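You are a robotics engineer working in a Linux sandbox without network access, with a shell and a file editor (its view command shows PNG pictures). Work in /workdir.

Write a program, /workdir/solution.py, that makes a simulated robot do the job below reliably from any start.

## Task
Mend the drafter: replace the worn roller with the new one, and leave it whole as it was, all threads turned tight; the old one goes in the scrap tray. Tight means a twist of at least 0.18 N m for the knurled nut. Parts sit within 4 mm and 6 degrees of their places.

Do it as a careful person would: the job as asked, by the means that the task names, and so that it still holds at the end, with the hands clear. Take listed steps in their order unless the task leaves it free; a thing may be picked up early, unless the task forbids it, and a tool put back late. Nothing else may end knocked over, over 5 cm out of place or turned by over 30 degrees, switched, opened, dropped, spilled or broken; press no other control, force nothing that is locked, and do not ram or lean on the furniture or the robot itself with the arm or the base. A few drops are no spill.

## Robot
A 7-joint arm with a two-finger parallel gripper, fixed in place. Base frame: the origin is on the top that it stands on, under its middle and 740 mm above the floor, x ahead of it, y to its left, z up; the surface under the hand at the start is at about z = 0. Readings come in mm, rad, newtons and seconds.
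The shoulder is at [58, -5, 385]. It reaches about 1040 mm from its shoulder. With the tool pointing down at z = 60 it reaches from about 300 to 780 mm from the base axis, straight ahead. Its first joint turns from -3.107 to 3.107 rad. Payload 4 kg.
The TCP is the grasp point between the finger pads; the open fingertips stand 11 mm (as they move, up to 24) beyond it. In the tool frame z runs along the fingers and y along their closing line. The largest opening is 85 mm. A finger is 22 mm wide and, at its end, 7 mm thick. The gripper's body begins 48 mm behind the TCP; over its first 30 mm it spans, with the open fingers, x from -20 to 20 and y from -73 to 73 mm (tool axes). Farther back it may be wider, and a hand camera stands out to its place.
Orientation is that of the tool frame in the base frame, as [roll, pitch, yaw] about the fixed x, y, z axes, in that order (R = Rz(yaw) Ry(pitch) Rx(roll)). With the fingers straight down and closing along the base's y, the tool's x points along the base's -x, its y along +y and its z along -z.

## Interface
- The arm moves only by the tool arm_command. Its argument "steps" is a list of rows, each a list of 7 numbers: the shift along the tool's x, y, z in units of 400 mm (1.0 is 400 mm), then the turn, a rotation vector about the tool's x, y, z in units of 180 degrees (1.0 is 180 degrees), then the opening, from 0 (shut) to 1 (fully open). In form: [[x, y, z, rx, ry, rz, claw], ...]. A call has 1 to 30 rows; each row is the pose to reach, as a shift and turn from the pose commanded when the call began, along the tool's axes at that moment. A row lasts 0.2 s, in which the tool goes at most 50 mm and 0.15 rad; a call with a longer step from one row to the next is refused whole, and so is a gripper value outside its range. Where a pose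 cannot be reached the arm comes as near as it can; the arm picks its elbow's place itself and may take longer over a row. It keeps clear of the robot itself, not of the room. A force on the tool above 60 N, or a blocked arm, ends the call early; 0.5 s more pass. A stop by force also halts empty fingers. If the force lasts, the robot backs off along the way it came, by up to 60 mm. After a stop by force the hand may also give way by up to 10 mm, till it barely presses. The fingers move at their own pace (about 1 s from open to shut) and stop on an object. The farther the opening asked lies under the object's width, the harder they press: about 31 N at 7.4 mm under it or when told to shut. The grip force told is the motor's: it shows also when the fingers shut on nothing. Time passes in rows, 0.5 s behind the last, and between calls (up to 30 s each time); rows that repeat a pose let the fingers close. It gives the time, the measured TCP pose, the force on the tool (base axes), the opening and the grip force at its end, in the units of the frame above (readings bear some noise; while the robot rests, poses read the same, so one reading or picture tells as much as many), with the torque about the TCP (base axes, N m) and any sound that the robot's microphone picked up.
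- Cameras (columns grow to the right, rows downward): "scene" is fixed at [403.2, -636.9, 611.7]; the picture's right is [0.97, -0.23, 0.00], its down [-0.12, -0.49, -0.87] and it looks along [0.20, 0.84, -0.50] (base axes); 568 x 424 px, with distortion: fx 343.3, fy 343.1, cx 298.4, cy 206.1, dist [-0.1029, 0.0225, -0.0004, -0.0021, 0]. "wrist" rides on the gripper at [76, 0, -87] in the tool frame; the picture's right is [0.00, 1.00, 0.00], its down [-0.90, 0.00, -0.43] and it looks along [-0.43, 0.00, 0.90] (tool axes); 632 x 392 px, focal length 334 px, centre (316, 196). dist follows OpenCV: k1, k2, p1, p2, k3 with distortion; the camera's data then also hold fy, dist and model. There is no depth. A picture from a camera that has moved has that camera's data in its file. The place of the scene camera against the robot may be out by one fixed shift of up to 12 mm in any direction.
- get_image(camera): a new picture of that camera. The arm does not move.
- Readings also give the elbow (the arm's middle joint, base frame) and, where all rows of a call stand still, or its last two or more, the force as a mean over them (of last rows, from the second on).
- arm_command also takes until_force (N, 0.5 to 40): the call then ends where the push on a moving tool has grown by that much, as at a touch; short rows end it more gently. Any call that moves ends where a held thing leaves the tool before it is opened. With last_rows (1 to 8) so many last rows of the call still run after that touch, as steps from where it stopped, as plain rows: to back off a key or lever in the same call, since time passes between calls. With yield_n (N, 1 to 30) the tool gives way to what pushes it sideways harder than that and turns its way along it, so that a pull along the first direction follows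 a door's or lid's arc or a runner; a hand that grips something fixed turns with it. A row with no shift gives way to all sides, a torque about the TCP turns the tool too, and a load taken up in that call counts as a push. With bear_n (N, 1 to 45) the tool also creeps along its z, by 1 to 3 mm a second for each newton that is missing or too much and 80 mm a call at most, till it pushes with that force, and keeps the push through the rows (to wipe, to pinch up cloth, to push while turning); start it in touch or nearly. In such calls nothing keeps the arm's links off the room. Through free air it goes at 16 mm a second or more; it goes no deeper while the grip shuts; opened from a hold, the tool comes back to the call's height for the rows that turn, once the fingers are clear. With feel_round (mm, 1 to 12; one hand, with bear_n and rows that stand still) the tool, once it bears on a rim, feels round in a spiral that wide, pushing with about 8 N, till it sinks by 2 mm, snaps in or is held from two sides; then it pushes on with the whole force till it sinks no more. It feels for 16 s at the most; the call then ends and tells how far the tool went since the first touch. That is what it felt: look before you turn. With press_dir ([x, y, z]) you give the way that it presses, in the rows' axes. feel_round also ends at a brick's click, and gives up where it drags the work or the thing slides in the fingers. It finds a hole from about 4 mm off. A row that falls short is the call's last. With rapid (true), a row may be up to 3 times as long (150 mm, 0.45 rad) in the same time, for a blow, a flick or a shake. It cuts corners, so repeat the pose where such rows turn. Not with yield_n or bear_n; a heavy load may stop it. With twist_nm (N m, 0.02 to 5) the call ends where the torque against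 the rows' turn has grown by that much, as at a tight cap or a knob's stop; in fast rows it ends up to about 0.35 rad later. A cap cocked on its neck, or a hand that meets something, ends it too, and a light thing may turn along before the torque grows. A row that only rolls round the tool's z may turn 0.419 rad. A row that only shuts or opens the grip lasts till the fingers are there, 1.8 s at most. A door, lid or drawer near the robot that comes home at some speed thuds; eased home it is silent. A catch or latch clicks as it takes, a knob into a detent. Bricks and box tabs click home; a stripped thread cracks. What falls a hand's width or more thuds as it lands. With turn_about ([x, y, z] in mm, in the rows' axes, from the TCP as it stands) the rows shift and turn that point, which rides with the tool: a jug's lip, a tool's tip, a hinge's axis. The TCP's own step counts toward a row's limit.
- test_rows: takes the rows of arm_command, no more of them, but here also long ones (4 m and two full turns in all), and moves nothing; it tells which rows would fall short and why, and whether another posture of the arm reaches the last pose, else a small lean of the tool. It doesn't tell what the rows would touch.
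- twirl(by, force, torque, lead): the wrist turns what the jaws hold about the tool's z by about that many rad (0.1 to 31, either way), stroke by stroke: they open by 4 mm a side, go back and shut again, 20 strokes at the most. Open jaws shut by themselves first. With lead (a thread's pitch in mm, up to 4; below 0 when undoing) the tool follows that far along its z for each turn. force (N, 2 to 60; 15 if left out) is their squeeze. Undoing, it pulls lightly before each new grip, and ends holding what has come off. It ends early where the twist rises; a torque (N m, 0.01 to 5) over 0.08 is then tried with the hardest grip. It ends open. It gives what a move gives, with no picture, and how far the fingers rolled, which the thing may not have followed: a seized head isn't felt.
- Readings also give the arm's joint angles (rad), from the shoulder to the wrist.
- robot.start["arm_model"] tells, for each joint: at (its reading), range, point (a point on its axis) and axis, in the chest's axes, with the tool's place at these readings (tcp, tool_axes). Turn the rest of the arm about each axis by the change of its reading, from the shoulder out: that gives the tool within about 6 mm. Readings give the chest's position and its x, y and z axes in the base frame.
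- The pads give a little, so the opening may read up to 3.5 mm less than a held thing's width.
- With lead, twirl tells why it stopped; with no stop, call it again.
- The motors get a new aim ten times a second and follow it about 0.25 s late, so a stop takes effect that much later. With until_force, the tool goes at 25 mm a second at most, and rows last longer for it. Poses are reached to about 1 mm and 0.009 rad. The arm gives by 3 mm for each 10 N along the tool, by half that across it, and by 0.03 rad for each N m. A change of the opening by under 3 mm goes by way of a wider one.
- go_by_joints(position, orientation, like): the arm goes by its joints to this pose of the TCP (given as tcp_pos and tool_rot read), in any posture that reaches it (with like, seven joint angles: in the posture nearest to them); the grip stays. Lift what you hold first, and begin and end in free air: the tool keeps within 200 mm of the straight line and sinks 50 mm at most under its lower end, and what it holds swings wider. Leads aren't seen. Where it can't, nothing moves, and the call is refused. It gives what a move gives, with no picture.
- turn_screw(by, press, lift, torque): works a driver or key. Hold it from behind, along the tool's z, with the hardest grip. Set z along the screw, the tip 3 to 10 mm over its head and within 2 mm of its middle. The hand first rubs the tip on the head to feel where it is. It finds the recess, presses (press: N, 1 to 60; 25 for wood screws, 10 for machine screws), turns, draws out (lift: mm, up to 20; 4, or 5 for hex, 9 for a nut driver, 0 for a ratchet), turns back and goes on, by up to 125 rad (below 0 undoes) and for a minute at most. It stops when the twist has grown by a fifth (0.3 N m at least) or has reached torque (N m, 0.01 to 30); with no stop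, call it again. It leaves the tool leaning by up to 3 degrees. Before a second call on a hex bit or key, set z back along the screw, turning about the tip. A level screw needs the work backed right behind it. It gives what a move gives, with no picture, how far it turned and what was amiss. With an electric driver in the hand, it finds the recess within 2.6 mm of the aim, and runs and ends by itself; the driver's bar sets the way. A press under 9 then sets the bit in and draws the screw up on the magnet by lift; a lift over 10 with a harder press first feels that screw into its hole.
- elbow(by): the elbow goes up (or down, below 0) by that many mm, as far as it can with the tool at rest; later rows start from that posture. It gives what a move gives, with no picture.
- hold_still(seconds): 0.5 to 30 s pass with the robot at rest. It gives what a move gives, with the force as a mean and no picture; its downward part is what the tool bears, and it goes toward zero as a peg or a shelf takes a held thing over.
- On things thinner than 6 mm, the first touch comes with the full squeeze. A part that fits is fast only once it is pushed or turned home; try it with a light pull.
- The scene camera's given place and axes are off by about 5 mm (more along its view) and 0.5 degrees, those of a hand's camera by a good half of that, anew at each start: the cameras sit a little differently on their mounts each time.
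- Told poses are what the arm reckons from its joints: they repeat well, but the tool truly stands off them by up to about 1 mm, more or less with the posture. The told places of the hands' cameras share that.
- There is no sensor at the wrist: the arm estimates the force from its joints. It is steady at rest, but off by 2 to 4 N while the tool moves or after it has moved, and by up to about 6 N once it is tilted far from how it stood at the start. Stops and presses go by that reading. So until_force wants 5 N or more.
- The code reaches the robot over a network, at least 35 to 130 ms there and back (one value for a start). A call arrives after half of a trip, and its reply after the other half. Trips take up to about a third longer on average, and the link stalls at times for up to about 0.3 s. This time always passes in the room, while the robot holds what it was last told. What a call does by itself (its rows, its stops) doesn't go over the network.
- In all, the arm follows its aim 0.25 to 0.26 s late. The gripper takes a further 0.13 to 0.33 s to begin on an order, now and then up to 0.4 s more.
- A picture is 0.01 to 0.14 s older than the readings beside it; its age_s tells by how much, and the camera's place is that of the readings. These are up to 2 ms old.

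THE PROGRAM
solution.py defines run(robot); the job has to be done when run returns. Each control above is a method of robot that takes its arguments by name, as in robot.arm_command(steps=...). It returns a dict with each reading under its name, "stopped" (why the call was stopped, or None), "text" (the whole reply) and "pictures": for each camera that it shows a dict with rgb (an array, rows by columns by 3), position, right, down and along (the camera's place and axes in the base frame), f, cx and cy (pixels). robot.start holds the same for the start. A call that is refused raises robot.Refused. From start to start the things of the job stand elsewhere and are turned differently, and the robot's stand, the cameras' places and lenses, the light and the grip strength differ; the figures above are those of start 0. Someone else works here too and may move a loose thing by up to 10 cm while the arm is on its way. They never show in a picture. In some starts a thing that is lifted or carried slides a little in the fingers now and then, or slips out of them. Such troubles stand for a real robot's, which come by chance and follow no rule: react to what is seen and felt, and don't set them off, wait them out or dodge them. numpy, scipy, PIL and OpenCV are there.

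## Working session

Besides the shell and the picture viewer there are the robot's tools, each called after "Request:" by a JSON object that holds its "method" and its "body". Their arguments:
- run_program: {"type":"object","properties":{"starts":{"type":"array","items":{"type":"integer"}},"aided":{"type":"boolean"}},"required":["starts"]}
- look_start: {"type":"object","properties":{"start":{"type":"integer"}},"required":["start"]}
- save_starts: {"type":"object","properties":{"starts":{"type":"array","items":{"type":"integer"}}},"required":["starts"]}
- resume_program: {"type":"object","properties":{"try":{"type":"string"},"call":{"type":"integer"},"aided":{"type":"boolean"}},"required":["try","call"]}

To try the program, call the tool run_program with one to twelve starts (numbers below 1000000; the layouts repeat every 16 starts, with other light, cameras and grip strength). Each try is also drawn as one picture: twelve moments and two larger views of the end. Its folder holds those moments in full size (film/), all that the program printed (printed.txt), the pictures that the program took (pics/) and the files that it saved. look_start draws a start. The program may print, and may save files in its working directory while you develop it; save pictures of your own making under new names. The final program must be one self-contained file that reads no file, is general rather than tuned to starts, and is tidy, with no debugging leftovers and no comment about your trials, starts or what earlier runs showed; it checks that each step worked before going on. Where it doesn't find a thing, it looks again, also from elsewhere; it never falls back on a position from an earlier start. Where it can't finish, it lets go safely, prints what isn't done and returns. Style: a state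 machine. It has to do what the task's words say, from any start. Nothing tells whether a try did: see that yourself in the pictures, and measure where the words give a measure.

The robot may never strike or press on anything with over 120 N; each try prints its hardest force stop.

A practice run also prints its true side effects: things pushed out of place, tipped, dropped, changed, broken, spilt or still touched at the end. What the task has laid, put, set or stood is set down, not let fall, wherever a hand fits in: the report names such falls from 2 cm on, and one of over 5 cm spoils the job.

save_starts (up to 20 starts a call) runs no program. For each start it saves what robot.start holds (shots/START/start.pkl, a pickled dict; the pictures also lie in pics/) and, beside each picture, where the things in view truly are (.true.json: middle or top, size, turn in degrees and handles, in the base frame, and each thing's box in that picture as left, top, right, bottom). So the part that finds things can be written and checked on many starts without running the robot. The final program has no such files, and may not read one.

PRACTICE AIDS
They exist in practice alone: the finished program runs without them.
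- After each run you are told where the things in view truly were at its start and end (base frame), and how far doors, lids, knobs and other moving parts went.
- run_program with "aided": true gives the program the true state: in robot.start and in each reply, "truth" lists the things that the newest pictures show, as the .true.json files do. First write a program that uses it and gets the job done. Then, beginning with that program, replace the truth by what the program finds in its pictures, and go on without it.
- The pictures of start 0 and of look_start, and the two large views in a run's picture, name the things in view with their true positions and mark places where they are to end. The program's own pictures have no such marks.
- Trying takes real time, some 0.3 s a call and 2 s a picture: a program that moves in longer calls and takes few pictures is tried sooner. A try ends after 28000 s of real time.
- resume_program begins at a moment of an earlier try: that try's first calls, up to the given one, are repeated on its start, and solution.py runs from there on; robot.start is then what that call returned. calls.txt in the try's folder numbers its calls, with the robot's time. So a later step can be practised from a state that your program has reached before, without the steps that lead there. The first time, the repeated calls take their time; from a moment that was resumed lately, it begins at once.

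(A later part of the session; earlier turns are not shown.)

```bash
cd /workdir; cat src/70_job.py
```

```text
# ---------------------------------------------------------------- handling parts

TIGHT = 0.25
STROKE = 2.85
STROKE_LEAD = PITCH * STROKE / (2 * np.pi)
PULL = 4.0

# Offsets (x, y, yaw) with which a part is offered to its seat on one try after another.
OFFERS = [(0, 0, 0), (0, 0, 0), (0, 0, 0), (1.5, 0, 0), (-1.5, 0, 0), (0, 1.5, 0), (0, -1.5, 0),
          (0, 0, 0.015), (0, 0, -0.015)]

class Hand:
    """Takes parts up, turns nuts and sets parts down."""

    def __init__(self, arm, bench, eye):
        self.arm, self.bench, self.eye = arm, bench, eye
        self.tried = []

    # -- taking

    @staticmethod
    def fingertips(tool, width):
        return apply(tool, [(0, s * (width / 2 + 11), 24) for s in SIDES])[:, :2]

    def choose_grasp(self, part):
        """The easiest twin and hold that keep the fingers away from where they have failed before."""
        bench, kind = self.bench, part.kind
        square = part.place is Place.SEATED or (part.place is Place.PARKED and kind is not NEW_ROLLER)
        options = [(twin, hold) for twin in kind.twins for hold in kind.holds
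                   if not square or hold.tool[2, 2] < -0.999]

        def cost(option):
            twin, hold = option
            tool, opening = part.T @ twin @ hold.tool, hold.width + JAW_PLAY
            total = hold.cost + bench.effort(tool, opening, part)
            if kind is BAR and square:
                total += bench.effort(bench.stand @ part.seat @ twin @ hold.tool, opening, part)
            tips = self.fingertips(tool, hold.width)
            return total + sum(5 * np.exp(-((tips - tip) ** 2).sum(axis=1) / 300).sum() for tip in self.tried)

        twin, hold = easiest(options, cost)
        self.tried.extend(self.fingertips(part.T @ twin @ hold.tool, hold.width))
        return twin, hold

    def reach_for(self, part):
        """Puts the open fingers round the part and tells how they stand to it."""
        arm, (twin, hold) = self.arm, self.choose_grasp(part)

        def short_of(distance):
            return backed(part.T @ twin @ hold.tool, distance)

        arm.opening = hold.width + JAW_PLAY
        self.bench.travel(short_of(40), max(TRAVEL_HEIGHT, short_of(40)[2, 3]))
        self.eye.sight(part)
        if part.place is Place.ASTRAY:
            arm.feel(short_of(36))
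        else:
            arm.move(short_of(36))
        self.eye.sight(part)
        if arm.feel(short_of(30)) or arm.feel(short_of(0)):
            if arm.tool[2, 3] - short_of(0)[2, 3] > 4:
                raise Setback(f"something is in the way of the fingers at the {part.name}")
            arm.move(backed(arm.tool, 1))
        return twin, hold

    def take(self, part):
        if self.bench.held is part:
            return
        twin, hold = self.reach_for(part)
        if part.kind is BAR:  # it is to go back the same way round
            part.T, part.seat = part.T @ twin, part.seat @ twin
        grip = inv(hold.tool)
        grip[[0, 2], 3] = (inv(self.arm.tool) @ part.T)[[0, 2], 3]
        self.close_on(part, grip, hold.width)

    def close_on(self, part, grip, width):
        """Grips the part and lifts it free."""
        arm, bench = self.arm, self.bench
        arm.set_jaws(0)
        if abs(arm.width - width) > WIDTH_PLAY:
            raise Setback(f"the fingers missed the {part.name}")
        bench.held, bench.grip, bench.grip_width = part, grip, width
        if part.place is not Place.ASTRAY:
            part.place = Place.HELD
        if arm.feel(raised(arm.tool, part.kind.entry + 3), 16):
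            raise Setback(f"the {part.name} is caught")
        self.tried.clear()

    # -- setting down

    def tool_for(self, target):
        return target @ inv(self.bench.grip)

    def effort(self, target):
        return self.bench.effort(self.tool_for(target), self.bench.grip_width + JAW_PLAY)

    def lower(self, target):
        """Lowers the held part till it touches; tells how far over the target that is."""
        if not self.arm.feel(raised(self.tool_for(target), -10)):
            raise Setback(f"the {self.bench.held.name} met nothing to rest on")
        return (self.arm.tool @ self.bench.grip)[2, 3] - target[2, 3]

    def offer(self, part, seat, attempt):
        """Lines the held part up over its seat and lowers it; tells how far over the seat it stops."""
        bench, entry = self.bench, part.kind.entry
        x, y, yaw = OFFERS[attempt % len(OFFERS)]
        seat = seat @ level((x, y, 0), yaw)
        bench.carry(raised(self.tool_for(bench.stand @ seat), entry + 22))
        for height in (entry + 13, entry + 8):
            view = self.eye.look()
            self.eye.check_grip(view)
            self.eye.check_stand(view)
            self.arm.move(raised(self.tool_for(bench.stand @ seat), height))
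        self.arm.move(raised(self.tool_for(bench.stand @ seat), entry + 4))
        return self.lower(bench.stand @ seat)

    def release(self, place, T):
        """Lets go of the held part at this pose, backs off and checks that it stays."""
        bench, part = self.bench, self.bench.held
        bench.held, part.place, part.T = None, place, T
        bench.set_stand(bench.stand)
        self.let_go(bench.grip_width)
        if place is not Place.LOST:
            self.eye.sight(part)

    def let_go(self, width):
        self.arm.set_jaws(width + JAW_PLAY)
        self.arm.move(backed(self.arm.tool, 30))
        self.arm.rise_to(TRAVEL_HEIGHT)

    def recover(self):
        """After a setback: notes a lost part, lets go of a caught one and gets the hand clear."""
        arm, bench, part = self.arm, self.bench, self.bench.held
        arm.set_jaws(arm.opening)
        if part and abs(arm.width - bench.grip_width) < WIDTH_PLAY:
            rise = bench.clear_height(arm.tool) - arm.tool[2, 3]
            if rise < 2 or not arm.feel(raised(arm.tool, min(rise, part.kind.entry + 3)), 16):
                return
        elif part and arm.width > 5:  # it hangs by another edge
            arm.feel(raised(arm.tool, -arm.tool[2, 3]))
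        if part:
            bench.held, part.place, part.T = None, Place.LOST, arm.tool @ bench.grip
        if arm.opening == 0:
            arm.set_jaws(min(max(arm.width, 14) + JAW_PLAY, FULL_OPENING))
        arm.rise_to(TRAVEL_HEIGHT)

    def abandon(self):
        """Sets the held part down on whatever is under it."""
        self.arm.feel(raised(self.arm.tool, -self.arm.tool[2, 3]))
        self.bench.held = None
        self.let_go(self.bench.grip_width)

    # -- turning nuts

    def stroke_middle(self, nut):
        """The roll about which the hand has most room to turn a nut."""
        place = (self.bench.stand @ nut.seat @ NUT.holds[0].tool)[:3, 3]
        sweep = np.linspace(-STROKE / 2, STROKE / 2, 9)
        return easiest(np.arange(-1.2, 1.3, 0.2), lambda middle: sum(
            self.bench.effort(tool_pose(place, middle + turn), NUT_WIDTH + JAW_PLAY, nut) for turn in sweep))

    def regrip(self, nut, roll):
        """Opens the fingers round a nut on its stud, goes back to this roll and grips it again."""
        arm = self.arm
        if arm.opening == 0:
            arm.set_jaws(NUT_WIDTH + JAW_PLAY)
        back = roll - arm.roll
        for part in np.full(2, back / 2) if abs(back) > 3 else [back]:
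            if arm.spin(part):
                raise Setback("the open fingers ran into something")
        arm.move(tool_pose((nut.T @ NUT.holds[0].tool)[:3, 3], roll))
        arm.set_jaws(0)
        if abs(arm.width - NUT_WIDTH) > WIDTH_PLAY:
            raise Setback(f"the fingers missed the {nut.name}")

    def comes_off(self, angle):
        """Turns the gripped nut under a light pull and tells whether it came up with the hand."""
        height = self.arm.tool[2, 3]
        self.arm.spin(angle, PULL)
        return self.arm.tool[2, 3] - height > 0.55 * PULL

    def strain(self):
        """Turns the gripped nut on in small steps. If it stands fast, so that its corners force the
        fingers apart, tells the twist that this took."""
        widths, twists = [self.arm.width], []
        for _ in range(22):
            self.arm.spin(-0.045)
            widths.append(self.arm.width)
            twists.append(self.arm.reading["moment"][2])
            if widths[-1] - min(widths) > 0.5 and max(twists[-4:]) > TIGHT:
                return max(twists[-4:])
        return None


# ---------------------------------------------------------------- the job

class State(Enum):
    SURVEY = "survey the bench"
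    FIND = "find"
    UNSCREW = "unscrew"
    PARK = "set aside"
    SCRAP = "scrap"
    SEAT = "fit"
    START = "start the thread of"
    TIGHTEN = "tighten"
    INSPECT = "inspect the work"
    DONE = "done"


class Job:
    """The state machine. The next state follows from where the parts are, so any step can be redone."""

    MAX_TRIES = 9

    def __init__(self, robot):
        self.arm = Arm(robot)
        self.bench = Bench(self.arm)
        self.eye = Eye(robot, self.arm, self.bench)
        self.hand = Hand(self.arm, self.bench, self.eye)
        self.worn = self.bar = None
        self.rollers, self.nuts = [], []
        self.inspected = False
        self.tries = Counter()

    def next_step(self):
        if not self.rollers:
            return State.SURVEY, None
        for part in self.bench.parts:
            if part.place is Place.LOST:
                return State.FIND, part
        missing = [roller for roller in self.rollers if roller.place is not Place.SEATED]
        for part in self.nuts + [self.bar] if missing else []:
            if part.place is not Place.PARKED:
                return State.UNSCREW if part.kind is NUT and part.place is Place.SEATED else State.PARK, part
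        if self.worn.place is not Place.SCRAPPED:
            return State.SCRAP, self.worn
        for part in missing + [self.bar] + self.nuts:
            if part.place is Place.ASTRAY:
                return State.PARK, part
            if part.place is not Place.SEATED:
                return State.START if part.kind is NUT else State.SEAT, part
        for nut in self.nuts:
            if not nut.tight:
                return State.TIGHTEN, nut
        return State.DONE if self.inspected else State.INSPECT, None

    def run(self):
        while True:
            step = state, part = self.next_step()
            task = f"{state.value} the {part.name}" if part else state.value
            if state is State.DONE:
                print("Done: the new roller is in, both nuts are tight and the worn roller is in the tray.")
                return
            if self.tries[step] >= self.MAX_TRIES:
                self.give_up(task)
                return
            if not self.attempt(task, getattr(self, state.name.lower()), part):
                self.recover()
                if self.bench.held and self.tries[step] % 2:  # a fresh grip may help
                    self.bench.held.place = Place.ASTRAY
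            self.tries[step] += 1

    @staticmethod
    def attempt(task, action, *arguments):
        try:
            action(*arguments)
        except (Setback, ValueError, cv2.error) as setback:
            print(f"Setback ({task}): {setback}")
            return False
        return True

    def recover(self):
        for _ in range(3):
            if self.attempt("get clear", self.hand.recover):
                return

    def give_up(self, task):
        if self.bench.held and not self.attempt("put down", self.park, self.bench.held):
            self.recover()
        if self.bench.held:
            self.attempt("put down", self.hand.abandon)
        self.attempt("get clear", self.arm.rise_to, SAFE_HEIGHT)
        print(f"Not done: could not {task}, nor do the steps after it.")
        for part in self.bench.parts:
            print(f"The {part.name} is {part.place.value}.")

    # -- states

    def survey(self, _):
        bench, eye = self.bench, self.eye
        views = eye.survey()
        self.worn = next(part for part in bench.parts if part.kind is WORN_ROLLER)
        self.bar, *self.nuts = bench.parts[-3:]
        bench.tray = eye.spot_tray(views, bench.stand)
        if bench.tray is None:
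            eye.find_tray()
        new = Part("new roller", NEW_ROLLER, self.worn.seat)
        new.T = eye.spot([eye.alone(view, new, NEW_ROLLER.body) for view in views], NEW_ROLLER.model,
                         NEW_ROLLER.size[2] + 3, NEW_ROLLER.lying, bench.stand)
        new.place = Place.LOST if new.T is None else Place.PARKED
        bench.parts.append(new)
        for part in [self.bar] + self.nuts:
            part.spot = bench.parking(part)
        self.rollers = [part for part in bench.parts if part.kind is NEW_ROLLER]

    def find(self, part):
        if not self.eye.find(part):
            self.tries[State.FIND, part] += 2  # a whole search in vain counts threefold
            raise Setback(f"the {part.name} is nowhere to be seen")
        print(f"The {part.name} is {part.place.value}.")

    def unscrew(self, nut):
        arm, bench, hand = self.arm, self.bench, self.hand
        hand.reach_for(nut)
        nut.tight = False
        first = hand.stroke_middle(nut) - STROKE / 2
        for _ in range(16):
            hand.regrip(nut, first)
            grip = pose((0, 0, arm.tool[2, 3] - (bench.stand @ nut.seat)[2, 3] - THREAD)) @ DOWN
            if nut.lift < THREAD / 2:
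                arm.spin(STROKE)
            elif hand.comes_off(STROKE):
                hand.close_on(nut, grip, NUT_WIDTH)
                return
            bench.set_lift(nut, nut.lift + STROKE_LEAD)
        raise Setback("the nut did not come off")

    def park(self, part):
        """Lays a part on the bench; one that has fallen over is turned a step toward upright."""
        bench, hand = self.bench, self.hand
        hand.take(part)
        if part.spot is None:
            part.spot = bench.parking(part)
        options = [Rest(part.spot @ twin @ rest.T, rest.place)
                   for rest in [Rest(np.eye(4), Place.PARKED)] + part.kind.rests for twin in part.kind.twins]
        target, place = easiest(options, lambda rest: hand.effort(rest.T) + 30 * (rest.place is not Place.PARKED))
        bench.carry(hand.tool_for(target))
        if tilt_of(bench.grip) < 0.5:
            self.eye.check_grip(self.eye.look())
        if hand.lower(target) > 10:
            bench.spurned += [apply(part.spot, solid.points) for solid in part.kind.body]
            part.spot = None
            raise Setback("the bench is not clear there")
        hand.release(place, target)

    def scrap(self, worn):
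        bench, hand = self.bench, self.hand
        hand.take(worn)
        floors = [pose((0, y, TRAY_FLOOR + worn.kind.size[2])) @ twin
                  for y in (0, -16, 16) for twin in worn.kind.twins]
        floor = easiest(floors, lambda floor: hand.effort(bench.tray @ floor))
        bench.carry(raised(hand.tool_for(bench.tray @ floor), 110))
        self.eye.check_tray()
        self.arm.move(raised(hand.tool_for(bench.tray @ floor), 45))
        if hand.lower(bench.tray @ floor) > 14:
            self.eye.find_tray()
            raise Setback("the roller did not get down to the tray's floor")
        hand.release(Place.SCRAPPED, bench.tray @ floor)

    def seat(self, part):
        bench, hand = self.bench, self.hand
        hand.take(part)
        seats = [part.seat] if part.kind is BAR else [part.seat @ twin for twin in part.kind.twins]
        seat = easiest(seats, lambda seat: hand.effort(bench.stand @ seat))
        gap = hand.offer(part, seat, self.tries[State.SEAT, part])
        if gap > 3.5:
            raise Setback(f"it stopped {gap:.0f} mm over its seat")
        hand.release(Place.SEATED, bench.stand @ seat)

    def start(self, nut):
        """Sets the nut on its stud and gives it half a turn, so that it holds by itself."""
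        arm, bench, hand = self.arm, self.bench, self.hand
        hand.take(nut)
        stud = bench.stand @ nut.seat
        yaw = azimuth(stud[:3, 3]) - np.pi + hand.stroke_middle(nut) + STROKE / 2
        miss = hand.offer(nut, nut.seat @ level((0, 0, 0), yaw - yaw_of(stud)), self.tries[State.START, nut]) - NUT.entry
        bench.grip = pose((0, 0, miss)) @ bench.grip
        if abs(miss) > 2.5:
            raise Setback(f"the nut sits {miss:.0f} mm off its height in the fingers")
        arm.spin(-STROKE, -2.0, 0.14, turn_about=bench.grip[:3, 3].tolist())
        arm.rows([pose((0, 0, -1.5))])
        if hand.comes_off(0.0) or arm.width < NUT_WIDTH - WIDTH_PLAY:
            raise Setback("the thread did not take")
        arm.rows([pose((0, 0, PULL))])
        nut.lift = THREAD - STROKE_LEAD
        hand.release(Place.SEATED, stud)

    def tighten(self, nut):
        arm, bench, hand = self.arm, self.bench, self.hand
        hand.reach_for(nut)
        first, twist = hand.stroke_middle(nut) + STROKE / 2, None
        for _ in range(16):
            hand.regrip(nut, first)
            resists = arm.spin(-STROKE, -1.0, 0.41 if nut.lift > 2 * STROKE_LEAD else 0.11, twist_nm=0.3)
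            bench.set_lift(nut, nut.lift - STROKE_LEAD * (first - arm.roll) / STROKE)
            if resists or nut.lift == 0:
                hand.regrip(nut, first)
                twist = hand.strain()
                if twist:
                    break
        hand.let_go(NUT_WIDTH)
        self.eye.sight(nut)
        if not twist or nut.lift > 2.5:
            self.unscrew(nut)
            raise Setback("the nut did not run down and get tight")
        print(f"The {nut.name} bore a twist of {twist:.2f} N m.")
        nut.tight = True

    def inspect(self, _):
        bench, eye = self.bench, self.eye
        eye.find_tray()
        if not bench.in_tray(self.worn):
            self.worn.place = Place.LOST
            raise Setback("the tray is not under the worn roller")
        if not any(eye.shows(view, self.worn) for view in eye.look_closely(self.worn.T[:3, 3])):
            self.worn.place = Place.LOST
            raise Setback("the worn roller is not where it was laid")
        views = list(eye.look_around(bench.stand[:3, 3]))
        bench.set_stand(Fit(views, bench.seated(), bench.stand, STANDING).T)
        for part in self.rollers + [self.bar] + self.nuts:
            if not any(eye.shows(view, part) for view in views):
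                part.place = Place.LOST
                raise Setback(f"the {part.name} is not in its place")
        self.inspected = True


def run(robot):
    Job(robot).run()
```

```bash
cd /workdir; cat src/65_eye.py src/40_room.py; cat dev/tail.py dev/x_flip.py
```

```text
# ---------------------------------------------------------------- looking

def lookout(place, roll):
    """A tool pose from which the hand's camera overlooks a place."""
    return tool_pose(at_radius(np.r_[place[:2], SURVEY_HEIGHT], np.clip(radius(place) - 60, 300, 600)), roll)


class Eye:
    """Takes pictures and keeps what the bench knows up to date."""

    def __init__(self, robot, arm, bench):
        self.robot, self.arm, self.bench = robot, arm, bench
        self.grey, self.mount = None, np.eye(4)

    # -- pictures

    def picture(self, camera):
        return self.robot.get_image(camera=camera)["pictures"][camera]

    def look(self):
        view = View(self.picture("wrist"), self.grey)
        view.camera = view.camera @ self.mount
        hand = [apply(self.arm.tool, solid) for solid in fingers(self.arm.width)]
        return view.without(hand, 3 if self.bench.room else 12)

    def rolls(self):
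        return sorted((1.57, 0.0, -1.57), reverse=bool(self.arm.roll > 0))

    def look_around(self, place):
        """Yields views of a place from high above, in three directions."""
        if not self.bench.held:
            self.arm.opening = FULL_OPENING
        for roll in self.rolls():
            self.bench.travel(lookout(place, roll), SURVEY_HEIGHT)
            yield self.look()

    def look_closely(self, place):
        """Yields views of a place from as low as the hand has room, in three directions."""
        for roll in self.rolls():
            for height in (max(TRAVEL_HEIGHT, place[2] + 120), 260, SAFE_HEIGHT):
                tool = brought_in(tool_pose(np.r_[place[:2], height], roll))
                if not self.bench.hits(tool):
                    break
            self.bench.travel(tool, height)
            yield self.look()

    def alone(self, view, thing, body):
        """The view without the load and the known things of the same colour as this one."""
        bench, colour = self.bench, body[0].colour
        solids = bench.solids([part for part in bench.placed()
                               if part is not thing and part.kind.body[0].colour == colour])
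        if thing is not None and colour == TRAY[0].colour:
            solids.append(apply(bench.tray, TRAY[0].points))
        return view.without(solids + bench.load(self.arm.tool))

    # -- finding things

    def matches(self, plan, views, model, heights, heading):
        """Scores and poses where the model's colours show, best first, leaving out the leaflet's pictures."""
        room = self.bench.room
        found = [(score, T) for height in heights for score, T in plan.search(views, model, height, heading)
                 if score > 0.3 and not (room and room.blocked(T[None, :3, 3])[0])]
        found.sort(key=lambda match: -match[0])
        return [match for k, match in enumerate(found) if all(flat_gap(match[1], T) > 25 for _, T in found[:k])]

    def spot(self, views, model, height, spread, near, half=450):
        """The level pose of the model's best match around the pose `near`; None if there is no good one."""
        best, found = 0.6, None
        for score, guess in self.matches(Plan(near[:3, 3], half), views, model, [height], yaw_of(near)):
            fit = Fit(views, model, guess, spread)
            if score + 0.5 * fit.quality > best:
                best, found = score + 0.5 * fit.quality, fit.T if fit.quality > 0.2 else guess
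        return found

    def spot_stand(self, views, near):
        return self.spot(views, self.bench.seated() if self.bench.parts else WHOLE, 0.0, STANDING, near, 400)

    def spot_tray(self, views, near):
        return self.spot([self.alone(view, None, TRAY) for view in views], TRAY, 0.0, STANDING, near)

    def likely_places(self, model, height, last):
        """Yields where to look for a thing: where it was, where the fixed camera shows it, all round."""
        heading = 0.0
        if last is not None:
            heading = yaw_of(last)
            yield last
        scene = View(self.picture("scene"))
        for _, T in self.matches(Plan(SHOULDER, 860, 4.0), [scene], model, [height], heading)[:2]:
            yield T
        middle = azimuth((self.arm.tool if self.bench.stand is None else self.bench.stand)[:3, 3])
        for turn in (0.0, 0.7, -0.7):
            yield level(SHOULDER + 520 * unit(middle + turn), heading)

    def hunt(self, name, model, last, spot):
        """Looks from one place after another till spot(views, near) finds the thing."""
        for near in self.likely_places(model, 0.0, last):
            for view in self.look_around(near[:3, 3]):
                T = spot([view], near)
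                if T is not None:
                    return T
        raise Setback(f"the {name} is nowhere to be seen")

    def find_tray(self):
        self.bench.tray = self.hunt("tray", TRAY, self.bench.tray, self.spot_tray)

    def find(self, part):
        """Searches for a part that may lie anywhere and anyhow, and tells whether it was found."""
        bench, kind = self.bench, part.kind
        heights = kind.size[2] + np.array([3, 45, 85])
        for near in self.likely_places(kind.model, heights[0], part.T):
            wide = [self.alone(view, part, kind.body) for view in self.look_around(near[:3, 3])]
            for _, guess in self.matches(Plan(near[:3, 3], 400), wide, kind.model, heights, yaw_of(near))[:2]:
                close = [self.alone(view, part, kind.body) for view in self.look_closely(guess[:3, 3])]
                score, T = settle(close, kind, guess)
                if score > max(0.42, kind.visible):
                    part.T = T
                    part.place = bench.place_of(part)
                    bench.set_stand(bench.stand)
                    return True
        return False

    # -- checking things from close by

    def shows(self, view, part):
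        least = part.kind.visible * (0.6 if part.place is Place.ASTRAY else 1.0)
        return agreement(self.alone(view, part, part.kind.body), part.T, part.kind.body) > least

    def sight(self, part):
        """Updates the part's pose. If it is not where it should be, it counts as lost."""
        view, kind = self.look(), part.kind
        if part.place is Place.SEATED:
            self.check_stand(view)
        views = [self.alone(view, part, kind.body)]
        if part.place is Place.SEATED and kind is NUT:
            seat = self.bench.stand @ part.seat
            self.bench.set_lift(part, Fit(views, kind.model, raised(seat, THREAD / 2), ON_STUD).T[2, 3] - seat[2, 3])
        if part.place is Place.PARKED:
            part.T = Fit(views, kind.model, part.T, kind.lying, 24).T
        if not self.shows(view, part):
            part.place = Place.LOST
            raise Setback(f"the {part.name} is not where it should be")

    def check_stand(self, view):
        """Updates the stand's pose. If it is not there, finds it anew."""
        bench = self.bench
        fit = Fit([view.without(bench.load(self.arm.tool))], bench.seated(), bench.stand, NUDGED)
        if fit.quality < 0.35:
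            bench.set_stand(self.hunt("drafter", bench.seated(), bench.stand, self.spot_stand))
            raise Setback("the drafter was not where it had been")
        bench.set_stand(fit.T)

    def check_tray(self):
        """Updates the tray's pose. If it is not there, finds it anew."""
        view = self.alone(self.look(), None, TRAY)
        T = Fit([view], TRAY, self.bench.tray, STANDING, 24).T
        if agreement(view, T, TRAY) < 0.8:
            self.find_tray()
            raise Setback("the tray was not where it had been")
        self.bench.tray = T

    def check_grip(self, view):
        """Updates the held part's pose in the hand, where it may have slid."""
        bench, kind = self.bench, self.bench.held.kind
        if abs(self.arm.width - bench.grip_width) > WIDTH_PLAY:
            raise Setback(f"the {bench.held.name} is not between the fingers")
        fits = {slide: Fit([view], kind.model, raised(self.arm.tool @ bench.grip, -slide), kind.gripped, 24)
                for slide in (0, 3, 6, 9)}
        fit = fits[max(fits, key=lambda slide: fits[slide].quality - 0.012 * slide)]
        if fit.quality > 0.4:
            bench.grip = inv(self.arm.tool) @ fit.T

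    # -- the first look round

    def survey(self):
        """Finds the stand and its worn roller, calibrates the hand's camera and maps the bench."""
        bench = self.bench
        bench.room, bench.parts = None, []
        self.arm.rise_to(SURVEY_HEIGHT)
        self.arm.opening = FULL_OPENING
        stand = self.find_stand()
        wide = list(self.look_around(stand[:3, 3]))
        stand = Fit(wide, WHOLE, stand, STANDING, 12, MOUNT_ERROR).T
        bench.parts = self.list_parts(wide, stand)
        close = []
        for roll in self.rolls()[::2]:
            bench.travel(tool_pose((stand @ bench.parts[-2].seat)[:3, 3], roll), 145)
            close.append(self.look())
        fit = Fit(wide + close, bench.seated(), stand, STANDING, 12, MOUNT_ERROR)
        if fit.quality < 0.5:
            raise Setback("the views of the drafter don't agree")
        self.mount = self.mount @ fit.mount
        for view in wide:
            view.camera = view.camera @ fit.mount
        bench.set_stand(fit.T)
        bench.room = Room(wide, bench.stand)
        return wide

    def find_stand(self):
        for near in self.likely_places(WHOLE, 0.0, None):
            self.arm.unfold(lookout(near[:3, 3], 1.57))
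            view = self.look()
            stand = self.spot_stand([view], near)
            if stand is not None:
                self.grey = view.grey
                return level((*stand[:2, 3], 0), yaw_of(stand))
        raise Setback("the drafter is nowhere to be seen")

    @staticmethod
    def list_parts(views, stand):
        """The rollers, the weighting arm and the nuts; the roller that is not teal is the worn one."""
        teal = [np.mean([sample(view.likeness("teal"), view.project(apply(stand @ seat, COT_TOPS))) for view in views])
                for seat in ROLLER_SEATS]
        if min(teal) > 0.5 * np.median(teal):
            raise Setback("no roller looks worn")
        rollers = [Part("worn roller", WORN_ROLLER, seat) if share == min(teal) else Part("roller", NEW_ROLLER, seat)
                   for share, seat in zip(teal, ROLLER_SEATS)]
        seats = sorted(NUT_SEATS, key=lambda seat: radius((stand @ seat)[:3, 3]))
        return rollers + [Part("weighting arm", BAR, BAR_SEAT), Part("near nut", NUT, seats[0]),
                          Part("far nut", NUT, seats[1])]


class Room:
    """Where the bench top is bare and where tall things stand, from views around the stand."""

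    def __init__(self, views, stand):
        ring = apply(stand, [(145 * np.cos(a), 110 * np.sin(a), 0) for a in np.arange(0, 6.28, 0.1)])
        bare = {view: self.bare_top(view, ring) for view in views}
        self.tall = {view: self.tall_things(view, bare[view]) for view in views}
        self.plan = Plan(stand[:3, 3], 450)
        self.bare = (self.plan.layer(views, bare.get, 0.0) > 0.6).astype(np.uint8)

    @staticmethod
    def bare_top(view, ring):
        """The even grey areas that reach up to a ring of points around the stand."""
        light = cv2.GaussianBlur(view.light, (0, 0), 1.0)
        slope = np.hypot(cv2.Sobel(light, -1, 1, 0), cv2.Sobel(light, -1, 0, 1)) / 8
        grey = (np.abs(cv2.blur(view.hue, (5, 5))) < (0.10, 0.11)).all(axis=2) & (view.clear > 0)
        even = grey & (slope < 0.03) & (light > np.median(light[grey]) - 0.6)
        _, areas = cv2.connectedComponents(cv2.erode(even.astype(np.uint8), patch(3)), connectivity=4)
        uv = np.round(view.project(ring)).astype(int)
        uv = uv[((uv >= 0) & (uv < view.size)).all(axis=1)]
        labels, hits = np.unique(areas[uv[:, 1], uv[:, 0]], return_counts=True)
        return cv2.dilate(np.isin(areas, labels[(labels > 0) & (hits >= 3)]).astype(np.float32), patch(5))

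    @staticmethod
    def tall_things(view, bare):
        """The pale areas that are not bench: paper, walls and the arm itself."""
        grey = (np.abs(cv2.blur(view.hue, (5, 5))) < 0.16).all(axis=2) & (view.clear > 0)
        pale = grey & (bare == 0) & (view.light > np.median(view.light[grey]))
        pale = cv2.morphologyEx(pale.astype(np.uint8), cv2.MORPH_OPEN, patch(7))
        pale = cv2.morphologyEx(pale, cv2.MORPH_CLOSE, patch(21))
        for shape in cv2.findContours(pale, cv2.RETR_EXTERNAL, cv2.CHAIN_APPROX_SIMPLE)[0]:
            cv2.fillConvexPoly(pale, cv2.convexHull(shape), int(cv2.contourArea(shape) > 1500))
        return pale

    def blocked(self, points):
        """Which points may lie in a tall thing: no view sees past them or the ground below."""
        both = np.vstack([points, points * (1, 1, 0)])
        seen = free = np.zeros(len(both), bool)
        for view, tall in self.tall.items():
            uv = view.project(both)
            here = sample(view.clear, uv) > 0
            seen, free = seen | here, free | (here & (sample(tall, uv) == 0))
        return seen[len(points):] & ~free.reshape(2, -1).any(axis=0) & (points[:, 2] < TALLEST)

    def clearance(self, taken):
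        """For each cell of the plan, the distance to what is not bare or is taken by these solids."""
        bare = self.bare.copy()
        for points in taken:
            corners = np.round((points[:, :2] - self.plan.xy[0, 0]) / self.plan.cell).astype(np.int32)
            cv2.fillConvexPoly(bare, cv2.convexHull(corners), 0)
        return cv2.distanceTransform(np.pad(bare, 1), cv2.DIST_L2, 3)[1:-1, 1:-1] * self.plan.cell


# ======================= development logging =======================
import pickle, traceback, builtins, time as _time
_LOG = []; _SET = [0]; _TMAX = 1700; _SMAX = 9
def _w(*a):
    with open('dbg.txt', 'a') as f: builtins.print(*a, file=f)
def print(*a):
    builtins.print(*a); _w('PRINT', *a); _SET[0] += 'Setback' in str(a[0])
def _P(T):
    if T is None: return 'None'
    r = Rotation.from_matrix(T[:3, :3]).as_euler('xyz', degrees=True)
    return '(%.1f %.1f %.1f | %.1f %.1f %.1f)' % (*T[:3, 3], *r)
class _Proxy:
    def __init__(s, r): s._r = r; s.start = r.start; s.Refused = r.Refused; s.last = r.start; s.n = 0; s.job = None
    def __getattr__(s, name):
        def f(**k):
            o = getattr(s._r, name)(**k); s.n += 1
            if name == 'get_image':
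                pic = o['pictures'][k['camera']]; b = s.job.bench
                _LOG.append(dict(n=s.n, cam=k['camera'], pic={a: v for a, v in pic.items() if a != 'rgb'}, truth=o.get('truth'),
                    state={a: v for a, v in s.last.items() if a not in ('pictures', 'truth')}, grey=s.job.eye.grey, mount=s.job.eye.mount, stand=b.stand, grip=b.grip, held=b.held and b.held.name,
                    parts=[(p.name, p.place.name, p.T, p.seat) for p in b.parts]))
                t = ''
                if o.get('truth') and b.held:
                    L = [x for x in o['truth'] if 'centre' in x and x['name'] != 'drafter stand']
                    x = min(L, key=lambda x: np.linalg.norm(np.array(x['centre']) - (s.job.arm.tool @ b.grip)[:3, 3])) if L else None
                    if x: t = 'true in hand %s %s tilt %s' % (x['name'], apply(inv(s.job.arm.tool), x['centre']).round(1), x.get('tilt'))
                if o.get('truth') and not b.held:
                    t = ' '.join('%s%s t%s' % (x['name'][-3:], [int(c) for c in x['centre']], x['tilt']) for x in o['truth'] if x['name'] in ('knurled nut', 'weighting arm') and x['centre'][2] < 70 and np.linalg.norm(np.array(x['centre'][:2]) - s.job.arm.tool[:2, 3]) < 60)
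                _w(s.n, 'pic', k['camera'], t)
            else:
                s.last = o
                if o['t'] - s.start['t'] > _TMAX or _SET[0] > _SMAX: raise KeyboardInterrupt
                T = pose(o['tcp_pos']); T[:3, :3] = Rotation.from_euler('xyz', o['tool_rot']).as_matrix()
                _w(s.n, name[:5], 't%.0f' % o['t'], 'n%d' % len(k.get('steps', [])), 'uf' * ('until_force' in k), o['tcp_pos'], 'roll %.2f tilt %.3f' % (roll_of(T), tilt_of(T)), 'F', o['wrist_force'], 'M', o['moment'][2], 'w', o['grip_width'], o['grip_force'],
                   o.get('fingers rolled', ''), (o['stopped'] or '')[:60], o.get('heard', ''))
            return o
        return f
def _wrap(cls, name, after):
    old = getattr(cls, name)
    def new(self, *a, **k):
        r = old(self, *a, **k); after(self, r, *a); return r
    setattr(cls, name, new)
_Fit = Fit
class Fit(_Fit):
    def __init__(s, views, model, guess, *a):
        super().__init__(views, model, guess, *a)
        _w('    fit', len(views), 'v', sorted({x.colour for x in model if x.colour}), 'q%.2f' % s.quality, _P(s.T), 'd', _P(inv(guess) @ s.T), _P(s.mount) if len(a) > 2 else '')
_wrap(Eye, 'matches', lambda s, r, *a: _w('    matches', ['%.2f@%.0f,%.0f' % (c, *T[:2, 3]) for c, T in r]))
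_wrap(Eye, 'check_grip', lambda s, r, *a: _w('    grip', _P(s.bench.grip @ DOWN)))
_wrap(Bench, 'parking', lambda s, r, p: _w('    parking', p.name, _P(r)))
_wrap(Eye, 'sight', lambda s, r, p: _w('    sight', p.name, _P(p.T), 'lift %.1f' % p.lift))
_wrap(Hand, 'choose_grasp', lambda s, r, p: _w('    grasp', _P(p.T @ r[0] @ r[1].tool @ DOWN), 'rel', _P(r[1].tool @ DOWN), 'hits', s.bench.hits(p.T @ r[0] @ r[1].tool, r[1].width + JAW_PLAY, p)))
_agreement, _settle, _QUIET = agreement, settle, []
def agreement(v, T, b):
    r = _agreement(v, T, b)
    if not _QUIET: _w('    agree', b[0].colour, '%.2f' % r)
    return r
def settle(v, k, g):
    _QUIET.append(1); r = _settle(v, k, g); _QUIET.pop(); _w('    settle %.2f' % r[0], _P(r[1]), 'guess', _P(g)); return r
_wrap(Hand, 'lower', lambda s, r, t: _w('    lower gap', r, 'off', _P(inv(t) @ s.arm.tool @ s.bench.grip)))
def _step(s, r):
    _w('=====', r[0].name, r[1] and r[1].name, 'call', s.arm.robot.n)
    with open('log.pkl', 'wb') as f: pickle.dump(_LOG, f)
    with open('state_%03d.pkl' % s.arm.robot.n, 'wb') as f: pickle.dump(_freeze(s), f)
def _freeze(j):
    b = j.bench
    room = b.room and dict(bare=b.room.bare, xy=b.room.plan.xy, tall=[({k: x for k, x in v.__dict__.items() if k in ('camera', 'focal', 'centre', 'dist', 'clear', 'size')}, t) for v, t in b.room.tall.items()])
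    return dict(b={k: getattr(b, k) for k in ('stand', 'tray', 'spurned', 'grip', 'grip_width')}, e=(j.eye.grey, j.eye.mount, j.hand.tried), room=room, opening=j.arm.opening, held=b.held and b.held.name,
                parts=[(p.name, p.seat, p.place.name, p.T, p.spot, p.tight, p.lift) for p in b.parts])
def _thaw(j, d):
    b = j.bench; b.__dict__.update(d['b']); j.arm.opening = d['opening']; j.eye.grey, j.eye.mount, _ = d['e']
    for name, seat, place, T, spot, tight, lift in d['parts']:
        kind = NUT if 'nut' in name else BAR if 'arm' in name else WORN_ROLLER if 'worn' in name else NEW_ROLLER
        p = Part(name, kind, seat, Place[place]); p.T, p.spot, p.tight, p.lift = T, spot, tight, lift; b.parts.append(p)
        if name == d['held']: b.held = p
    by = {p.name: p for p in b.parts}
    j.worn, j.rollers, j.bar, j.nuts = by['worn roller'], [p for p in b.parts if p.kind is NEW_ROLLER], by['weighting arm'], [by['near nut'], by['far nut']]
    b.room = Room.__new__(Room); b.room.bare = d['room']['bare']; b.room.plan = Plan((0, 0), 10); b.room.plan.xy = d['room']['xy']; b.room.tall = {}
    for vd, t in d['room']['tall']:
        v = View.__new__(View); v.__dict__.update(vd); b.room.tall[v] = t
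_wrap(Job, 'next_step', _step)
def run(robot):
    p = _Proxy(robot); p.job = Job(p)
    if _RESUME:
        import base64, zlib
        _thaw(p.job, pickle.loads(zlib.decompress(base64.b64decode(_RESUME)))); p.n = _N0
    try: p.job.run()
    except KeyboardInterrupt:
        print('DEV ABORT')
    except Exception:
        _w(traceback.format_exc()); builtins.print(traceback.format_exc()[-600:])
    with open('log.pkl', 'wb') as f: pickle.dump(_LOG, f)

_old_park = Job.park; _done = set()
def _turn(job, part, holds_, rests, drop=0):
    hand, bench, arm = job.hand, job.bench, job.arm
    kind = part.kind; part.kind = kind._replace(holds=holds_); part.place = Place.ASTRAY
    try: hand.take(part)
    finally: part.kind = kind
    target = easiest([part.spot @ tw @ r for r in rests for tw in kind.twins], hand.effort)
    bench.carry(hand.tool_for(target)); hand.lower(target)
    if drop: arm.move(raised(arm.tool, drop))
    hand.release(Place.ASTRAY, target)
def _park(self, part):
    _old_park(self, part)
    if part.place is Place.PARKED and part.name in ('near nut', 'weighting arm') and part.name not in _done:
        _done.add(part.name); _w('INJECT', part.name)
        try:
            if part.kind is NUT:
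                _turn(self, part, NUT_TURNS[:2], [r.T for r in NUT.rests])
                _turn(self, part, NUT_TURNS[2:3], [DOWN])
            else:
                _turn(self, part, BAR.holds[:1], [pose(4.6 * UP) @ rolled(s * 58) for s in SIDES], 7)
        except Setback as e:
            print('injection:', e); self.recover()
        if not self.bench.held: part.place = Place.LOST
        _w('INJECTED'); self.tries.clear()
Job.park = _park
```

```bash
cd /workdir; cat src/30_view.py src/32_shape.py src/35_search.py; ls runs | tail -30; cat dev/data.py dev/lib.py
```

```text
# ---------------------------------------------------------------- pictures

# Hue of each material against the bench top: (log red/green, log blue/green), tolerance.
HUES = {
    "teal": ((-0.75, 0.04), (0.45, 0.35)),
    "red": ((0.80, -0.07), (0.38, 0.27)),
    "gold": ((0.20, -0.75), (0.26, 0.48)),
    "brown": ((0.33, -0.17), (0.19, 0.21)),
}
# Mix of red, green and blue that drops most at the rim of each material.
CONTRASTS = {
    "teal": (-1.0, 0.5, 0.5),
    "red": (1.0, -1.0, 0.0),
    "gold": (0.0, 1.0, -1.0),
    "brown": (1.0, -0.5, -0.5),
    "dark": (-0.6, 0.0, -0.2),
}


def bench_colour(rgb):
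    """The commonest greyish colour of a picture, which is that of the bench top."""
    pixels = cv2.blur(rgb, (5, 5))[::4, ::4].reshape(-1, 3).astype(float) + 4
    hue = np.log(pixels[:, [0, 2]] / pixels[:, [1]])
    keep = (pixels[:, 1] > 65) & (pixels.max(1) < 235) & (np.abs(hue - (0.02, -0.11)) < 0.16).all(1)
    if keep.sum() < 100:
        return np.array([122.0, 120.0, 108.0])
    for reach in (0.08, 0.05, 0.04):
        near = keep & (np.abs(hue - np.median(hue[keep], axis=0)) < reach).all(1)
        keep = near if near.sum() > 50 else keep
    return np.median(pixels[keep], axis=0)


def camera_pose(picture):
    T = pose(picture["position"])
    axes = np.array([picture["right"], picture["down"], picture["along"]], float).T
    T[:3, :3] = Rotation.from_matrix(axes).as_matrix()
    return T


class View:
    """One picture, white-balanced on the bench top, with its camera."""

    def __init__(self, picture, grey=None):
        rgb = picture["rgb"]
        self.grey = grey = bench_colour(rgb) if grey is None else grey
        self.rgb = (rgb.astype(np.float32) + 4) * (grey.mean() / grey).astype(np.float32)
        self.size = np.array(rgb.shape[1::-1])
        self.camera = camera_pose(picture)
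        self.focal = np.array([picture["f"], picture.get("fy") or picture["f"]])
        self.centre = np.array([picture["cx"], picture["cy"]])
        self.dist = picture.get("dist")
        self.clear = np.ones(rgb.shape[:2], np.uint8)
        log = np.log(cv2.GaussianBlur(self.rgb, (0, 0), 0.8))
        self.hue = log[..., [0, 2]] - log[..., [1]]
        self.light = log.mean(axis=2)
        self.maps = {}

    def pixels(self, local):
        """Pixels of points given in the camera's frame."""
        xy = local[:, :2] / np.maximum(local[:, 2:], 5.0)
        if self.dist is not None:
            r2 = np.minimum((xy ** 2).sum(1, keepdims=True), 2.0)
            xy = xy * (1 + self.dist[0] * r2 + self.dist[1] * r2 ** 2)
        return xy * self.focal + self.centre

    def project(self, points):
        return self.pixels(apply(inv(self.camera), points))

    def without(self, solids, margin=3):
        """The same view, in which what these solids (base frame) cover is not to be trusted."""
        cover = np.zeros_like(self.clear)
        for solid in solids:
            cv2.fillConvexPoly(cover, cv2.convexHull(np.round(self.project(solid)).astype(np.int32)), 1)
        view = copy.copy(self)
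        view.clear = self.clear & (1 - cv2.dilate(cover, patch(2 * margin + 1)))
        return view

    def likeness(self, colour):
        """From 0 to 1, how much each pixel has the material's hue."""
        if colour not in self.maps:
            middle, tolerance = np.array(HUES[colour], np.float32)
            off = np.linalg.norm((self.hue - middle) / tolerance, axis=2)
            self.maps[colour] = np.clip(2.5 * (1.2 - off), 0, 1)
        return self.maps[colour]

    def contrast(self, colour):
        key = colour, "contrast"
        if key not in self.maps:
            mix = self.rgb @ np.array(CONTRASTS[colour], np.float32)
            self.maps[key] = cv2.GaussianBlur(mix, (0, 0), 0.8)
        return self.maps[key]


def patch(size):
    return np.ones((size, size), np.uint8)


def sample(image, uv):
    uv = np.asarray(uv, np.float32)
    grid = uv if uv.ndim == 3 else uv[:, None]
    values = cv2.remap(image, grid[..., 0], grid[..., 1], cv2.INTER_LINEAR)
    return values if uv.ndim == 3 else values[:, 0]


# ---------------------------------------------------------------- fitting a model to pictures

def outline(view, T, model):
    """Points on the visible outline of each solid: (colour, model points, outward normals)."""
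    clear = view.clear.copy()
    for solid in reversed(model):
        uv = view.project(apply(T, solid.points))
        ring = cv2.convexHull(uv.astype(np.float32), returnPoints=False)[:, 0]
        if solid.colour and len(ring) > 2:
            ring = np.append(ring, ring[0])
            sides = np.diff(uv[ring], axis=0)
            arc = np.r_[0, np.cumsum(np.linalg.norm(sides, axis=1) + 1e-9)]
            at = np.arange(1.0, arc[-1], np.clip(arc[-1] / 80, 2.0, 8.0))[:2000]
            k = np.searchsorted(arc, at) - 1
            share = ((at - arc[k]) / (arc[k + 1] - arc[k]))[:, None]
            points = solid.points[ring[k]] * (1 - share) + solid.points[ring[k + 1]] * share
            normals = sides[k, ::-1] * (1, -1) / (arc[k + 1] - arc[k])[:, None]
            if len(at):
                here = view.project(apply(T, points))
                seen = (sample(clear, here) > 0) & (here > 3).all(1) & (here < view.size - 4).all(1)
                seen &= (points - solid.points.mean(0)) @ T[2, :3] > solid.above
                if seen.any():
                    yield solid.colour, points[seen], normals[seen] * (-1 if solid.hollow else 1)
        if not solid.hollow:
            hull = cv2.convexHull(np.round(uv).astype(np.int32))
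            cv2.fillConvexPoly(clear, hull, 0)
            cv2.polylines(clear, [hull], True, 0, 5)


def find_rim(view, colour, uv, normals, reach):
    """How far along each normal the material ends (px), and whether it clearly does."""
    steps = np.arange(-reach - 1.5, reach + 1.6, 0.5)
    by_hue = reach > 4 and colour in HUES
    image = view.likeness(colour) if by_hue else view.contrast(colour)
    rays = uv[:, None] + steps[None, :, None] * normals[:, None]
    profile = sample(image, np.clip(rays, 0, view.size - 1))
    drop = profile[:, :-4] - profile[:, 4:]
    steps = steps[2:-2]
    best = np.argmax(drop * (1 - 0.4 * np.abs(steps) / reach), axis=1)
    rows = np.arange(len(uv))
    for _ in range(2):
        best = np.clip(best, 1, len(steps) - 2)
        best += np.argmax([drop[rows, best + d] for d in (-1, 0, 1)], axis=0) - 1
    inner = np.clip(best, 1, len(steps) - 2)
    before, peak, after = (drop[rows, inner + d] for d in (-1, 0, 1))
    offset = steps[inner] + 0.25 * (before - after) / np.minimum(before - 2 * peak + after, -1e-6)
    return offset, (best == inner) & (peak > (0.25 if by_hue else 6.0))


class Fit:
    """The pose T at which a model's outline lies best on the rims in some views.

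    spread tells how far T may lie from the guess, as shifts (mm) and turns (rad) in its own
    axes. With mount_spread, the camera's error on its mount is found as well. quality is the
    share of the visible outline that lies on a rim.
    """

    def __init__(self, views, model, guess, spread, reach=12, mount_spread=(FIXED,) * 6):
        scale = np.r_[spread, mount_spread].astype(float)
        x = np.zeros(12)
        self.quality = 0.0
        for r in [r for r in (24, 24, 12, 12, 6, 6) if r <= reach] + [3, 3, 2, 2]:
            self.T, self.mount = guess @ pose(x[:3], x[3:6]), pose(x[6:9], x[9:])
            slopes, offsets, total = self.measure(views, model, r)
            if len(offsets) < 12:
                self.quality = 0.0
                return
            slopes, step = slopes * scale, np.zeros(12)
            for cut in (r, r / 2, r / 3, r / 4):
                weight = 1 / (1 + ((offsets - slopes @ step) / cut) ** 2) ** 2 / max(1.0, r / 3) ** 2
                weighted = slopes.T * weight
                step = np.linalg.solve(weighted @ slopes + np.eye(12), weighted @ offsets - x / scale)
            x += step * scale
            self.quality = np.sum(np.abs(offsets - slopes @ step) < 1.0) / total
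        self.T, self.mount = guess @ pose(x[:3], x[3:6]), pose(x[6:9], x[9:])

    def measure(self, views, model, reach):
        slopes, offsets, total = [np.zeros((0, 12))], [np.zeros(0)], 0
        for view in views:
            to_camera = inv(view.camera @ self.mount) @ self.T
            for colour, points, normals in outline(view, view.camera @ to_camera, model):
                local = apply(to_camera, points)
                offset, good = find_rim(view, colour, view.pixels(local), normals, reach)
                slope = normals * view.focal / local[:, 2:]
                slope = np.c_[slope, -(slope * local[:, :2]).sum(1) / local[:, 2]]
                own = slope @ to_camera[:3, :3]
                slopes.append(np.c_[own, np.cross(points, own), -slope, -np.cross(local, slope)][good])
                offsets.append(offset[good])
                total += len(points)
        return np.vstack(slopes), np.concatenate(offsets), total


def agreement(view, T, body):
    """Up to 1: how well these solids at this pose are filled with their colour and it ends around them."""
    local = [apply(inv(view.camera) @ T, solid.points) for solid in body]
    shapes = [view.pixels(points) for points in local]
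    rim = int(np.clip(5 * view.focal[0] / max(local[0][0, 2], 1), 3, 10))
    low = np.clip(np.vstack(shapes).min(axis=0) - rim, 0, view.size).astype(int)
    high = np.clip(np.vstack(shapes).max(axis=0) + rim + 1, 0, view.size).astype(int)
    if (high - low).min() < 2:
        return 0.0
    window = np.s_[low[1]:high[1], low[0]:high[0]]
    clear, likeness = view.clear[window], view.likeness(body[0].colour)[window]
    inside, area = np.zeros(clear.shape, np.uint8), 1.0
    for shape in shapes:
        hull = cv2.convexHull(np.round(16 * (shape - low)).astype(np.int32))
        cv2.fillConvexPoly(inside, hull, 1, shift=4)
        area += cv2.contourArea(hull) / 16 ** 2
    around = (cv2.dilate(inside, patch(2 * rim + 1)) - inside) & clear
    inside &= clear
    seen = min(1.0, 3 * cv2.countNonZero(inside) / area)
    return seen * (cv2.mean(likeness, inside)[0] - cv2.mean(likeness, around)[0])


def faces(view, T):
    """The cosine of the angle under which the view sees the top of a part."""
    camera = apply(inv(T), view.camera[:3, 3])
    return camera[2] / np.linalg.norm(camera)


def shows_collar(views, T):
    """Whether the top of the nut at this pose bears the collar, which belongs underneath."""
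    turns, radii = np.linspace(0, 2 * np.pi, 48, endpoint=False), np.arange(6.5, 13.0)
    face = apply(T, [r * unit(turn) + NUT.size[2] * UP for turn in turns for r in radii])
    rays = [sample(view.light, view.project(face)).reshape(len(turns), -1) for view in views if faces(view, T) > 0.6]
    return bool(rays) and np.median(np.abs(np.diff(rays, 2)).max(axis=2)) > 0.08


def plainness(views, T):
    """Above 0 if the top of the weighting arm at this pose is plain red, below if it bears the saddles."""
    face = apply(T, SADDLES + BAR.size[2] * UP)
    return sum(sample(view.likeness("red"), view.project(face)).mean() - 0.6
               for view in views if faces(view, T) > 0.15)


def settle(views, kind, guess):
    """How well the views agree with a part that lies anyhow near the guess, and its pose."""
    def posed(x):
        return level(x[:3], yaw_of(guess) + x[5]) @ pose(turn=(0, x[4], 0)) @ pose(turn=(x[3], 0, 0))

    def score(T):
        return np.mean([agreement(view, T, kind.body) for view in views])

    bounds = [(x - 30, x + 30) for x in guess[:2, 3]] + [(4, 125)] + [(-turn, turn) for turn in kind.askew]
    T = posed(differential_evolution(lambda x: -score(posed(x)), bounds, popsize=12, maxiter=60, tol=0.003,
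                                     recombination=0.9, polish=False).x)
    fits = [Fit(views, kind.model, start, kind.fallen) for start in (level(T[:3, 3], yaw_of(T)), T)]
    fit = max(fits, key=lambda fit: fit.quality * (fit.T[2, 2] > -0.1))
    if fit.quality > 0.6:
        T = fit.T
        if kind is NUT and shows_collar(views, T):
            T = T @ pose(4 * UP) @ DOWN
    if kind is BAR:
        T = max(T, T @ pose(8.5 * UP) @ rolled(180), key=lambda T: plainness(views, T))
    return score(T), T


# ---------------------------------------------------------------- searching the bench

class Plan:
    """A square grid on which views are laid together as if seen from straight above."""

    def __init__(self, centre, half, cell=3.0):
        steps = np.arange(-half, half + cell, cell)
        self.cell = cell
        self.xy = np.dstack(np.meshgrid(centre[0] + steps, centre[1] + steps))

    def layer(self, views, image_of, height):
        """The mean of the views' images on a level plane; 0 where none of them sees it."""
        points = np.dstack([self.xy, np.full(self.xy.shape[:2], height)]).reshape(-1, 3)
        total = count = 0
        for view in views:
            uv = view.project(points).reshape(self.xy.shape)
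            seen = sample(view.clear, uv).astype(np.float32)
            total, count = total + seen * sample(image_of(view), uv), count + seen
        return total / np.maximum(count, 1)

    def stencil(self, solids, yaw):
        """A filter that answers 1 to a colour that fills these solids and ends around them."""
        half = int((max(np.hypot(*solid.points[:, :2].T).max() for solid in solids) + 20) / self.cell)
        inside = np.zeros((2 * half + 1,) * 2, np.uint8)
        for solid in solids:
            corners = apply(level((0, 0, 0), yaw), solid.points)[:, :2] / self.cell + half
            cv2.fillConvexPoly(inside, cv2.convexHull(np.round(corners).astype(np.int32)), 1)
        away = cv2.distanceTransform(1 - inside, cv2.DIST_L2, 3) * self.cell
        around = (away > 6) & (away < 18)
        return (inside / inside.sum() - around / around.sum()).astype(np.float32)

    def search(self, views, model, height, heading, count=5):
        """The level poses, within a quarter turn of a heading, where the model's colours match best."""
        layers = []
        for colour in sorted({solid.colour for solid in model} & set(HUES)):
            solids = [solid for solid in model if solid.colour == colour and not solid.hollow]
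            middle = height + np.mean([solid.points[:, 2].mean() for solid in solids])
            layers.append((self.layer(views, lambda view: view.likeness(colour), middle), solids))
        yaws = heading + np.arange(-18, 18) * np.pi / 36
        scores = np.array([np.mean([cv2.filter2D(image, -1, self.stencil(solids, yaw),
                                                 borderType=cv2.BORDER_CONSTANT)
                                    for image, solids in layers], axis=0) for yaw in yaws])
        best, found = scores.max(axis=0), []
        for _ in range(count):
            cell = np.unravel_index(np.argmax(best), best.shape)
            yaw = yaws[np.argmax(scores[:, cell[0], cell[1]])]
            found.append((best[cell], level((*self.xy[cell], height), yaw)))
            best[np.linalg.norm(self.xy - self.xy[cell], axis=2) < 30] = -1
        return found
017_start13
017_start2
017_start3
017_start4
017_start6
017_start7
017_start8
017_start9
018_start13
018_start28
018_start56
018_start57
018_start58
018_start59
018_start60
018_start61
018_start62
018_start63
018_start68
018_start8
019_start1
019_start2
019_start28
019_start3
019_start5
019_start56
019_start58
019_start59
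019_start6
019_start8
import pickle,glob,numpy as np,cv2
def load(run): return pickle.load(open((glob.glob(f'/workdir/runs/{run}log.pkl')+glob.glob(f'/workdir/runs/{run}*/log.pkl'))[0],'rb'))
def save(name,rgb): cv2.imwrite('/workdir/pics/'+name,np.ascontiguousarray(rgb[:,:,::-1]))
def grid(ims,cols):
    h=max(i.shape[0] for i in ims); w=max(i.shape[1] for i in ims)
    M=np.zeros((h*((len(ims)+cols-1)//cols),w*cols,3),np.uint8)
    for k,i in enumerate(ims):
        if i.ndim==2: i=np.dstack([i]*3)
        M[k//cols*h:k//cols*h+i.shape[0],k%cols*w:k%cols*w+i.shape[1]]=i
    return M
import json
def shot(i):
    s=pickle.load(open(f'/workdir/shots/{i}/start.pkl','rb')); T={}
    for c in ['scene','wrist']:
        for t in json.load(open(f'/workdir/shots/{i}/pics/000_{c}.true.json'))['things']:
            T[(t['name'],tuple(t.get('centre',t.get('top'))))]=t
    return s,list(T.values())
def thing(T,name,loose=False):
    for t in T:
        if t['name']==name and (not loose or t['centre'][2]<50): return t
def entries(run):
    L=load(run+'/'); F=sorted(glob.glob(f'/workdir/runs/{run}/pics/*.png')); F=F[len(F)-len(L):]
    for e,f in zip(L,F): e['pic']['rgb']=np.ascontiguousarray(cv2.imread(f)[:,:,::-1]); e['file']=f
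    return L
import sys,glob,time; sys.path.insert(0,'/workdir/dev')
from data import *
for _f in sorted(glob.glob('/workdir/src/*.py')): exec(compile(open(_f).read(),_f,'exec'))
np.set_printoptions(precision=2,suppress=True,linewidth=170)
def tool(st):
    T=pose(st['tcp_pos']); T[:3,:3]=Rotation.from_euler('xyz',st['tool_rot']).as_matrix(); return T
def fingers_(w):
    tip=24.2-13.2*(w/85)**2.7; out=[]
    for s in (-1,1):
        out+=[box((-11,11),(s*w/2,s*(w/2+8)),(tip-38,tip)), np.vstack([box((-18,18),(s*(w/2),s*(w/2+18)),(tip-32,tip-45)),box((-20,20),(s*10,s*73),(-48,-60))])]
    return out
def mk(e,grey=None,mount=None):
    v=View(e['pic'],grey); T=tool(e['state'])
    if mount is not None: v.camera=v.camera@mount
    if e['pic'].get('dist') is None: v=v.without([apply(T,f) for f in fingers(e['state']['grip_width'])])
    return v
def draw(v,T,m,z=1,im=None):
    if im is None: im=cv2.resize(np.clip(v.rgb,0,255).astype(np.uint8),None,fx=z,fy=z,interpolation=cv2.INTER_CUBIC)
    for col,pts,n in outline(v,T,m):
        uv=v.project(apply(T,pts)); off,g=find_rim(v,col,uv,n,2)
        for q,o,gg in zip(uv,off,g): cv2.circle(im,tuple(np.round((q+.5)*z-.5).astype(int)),1 if z>1 else 0,(255,255,255) if gg and abs(o)<1 else (255,0,255),-1)
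    return im
def ypi(a): return (a+90)%180-90
```

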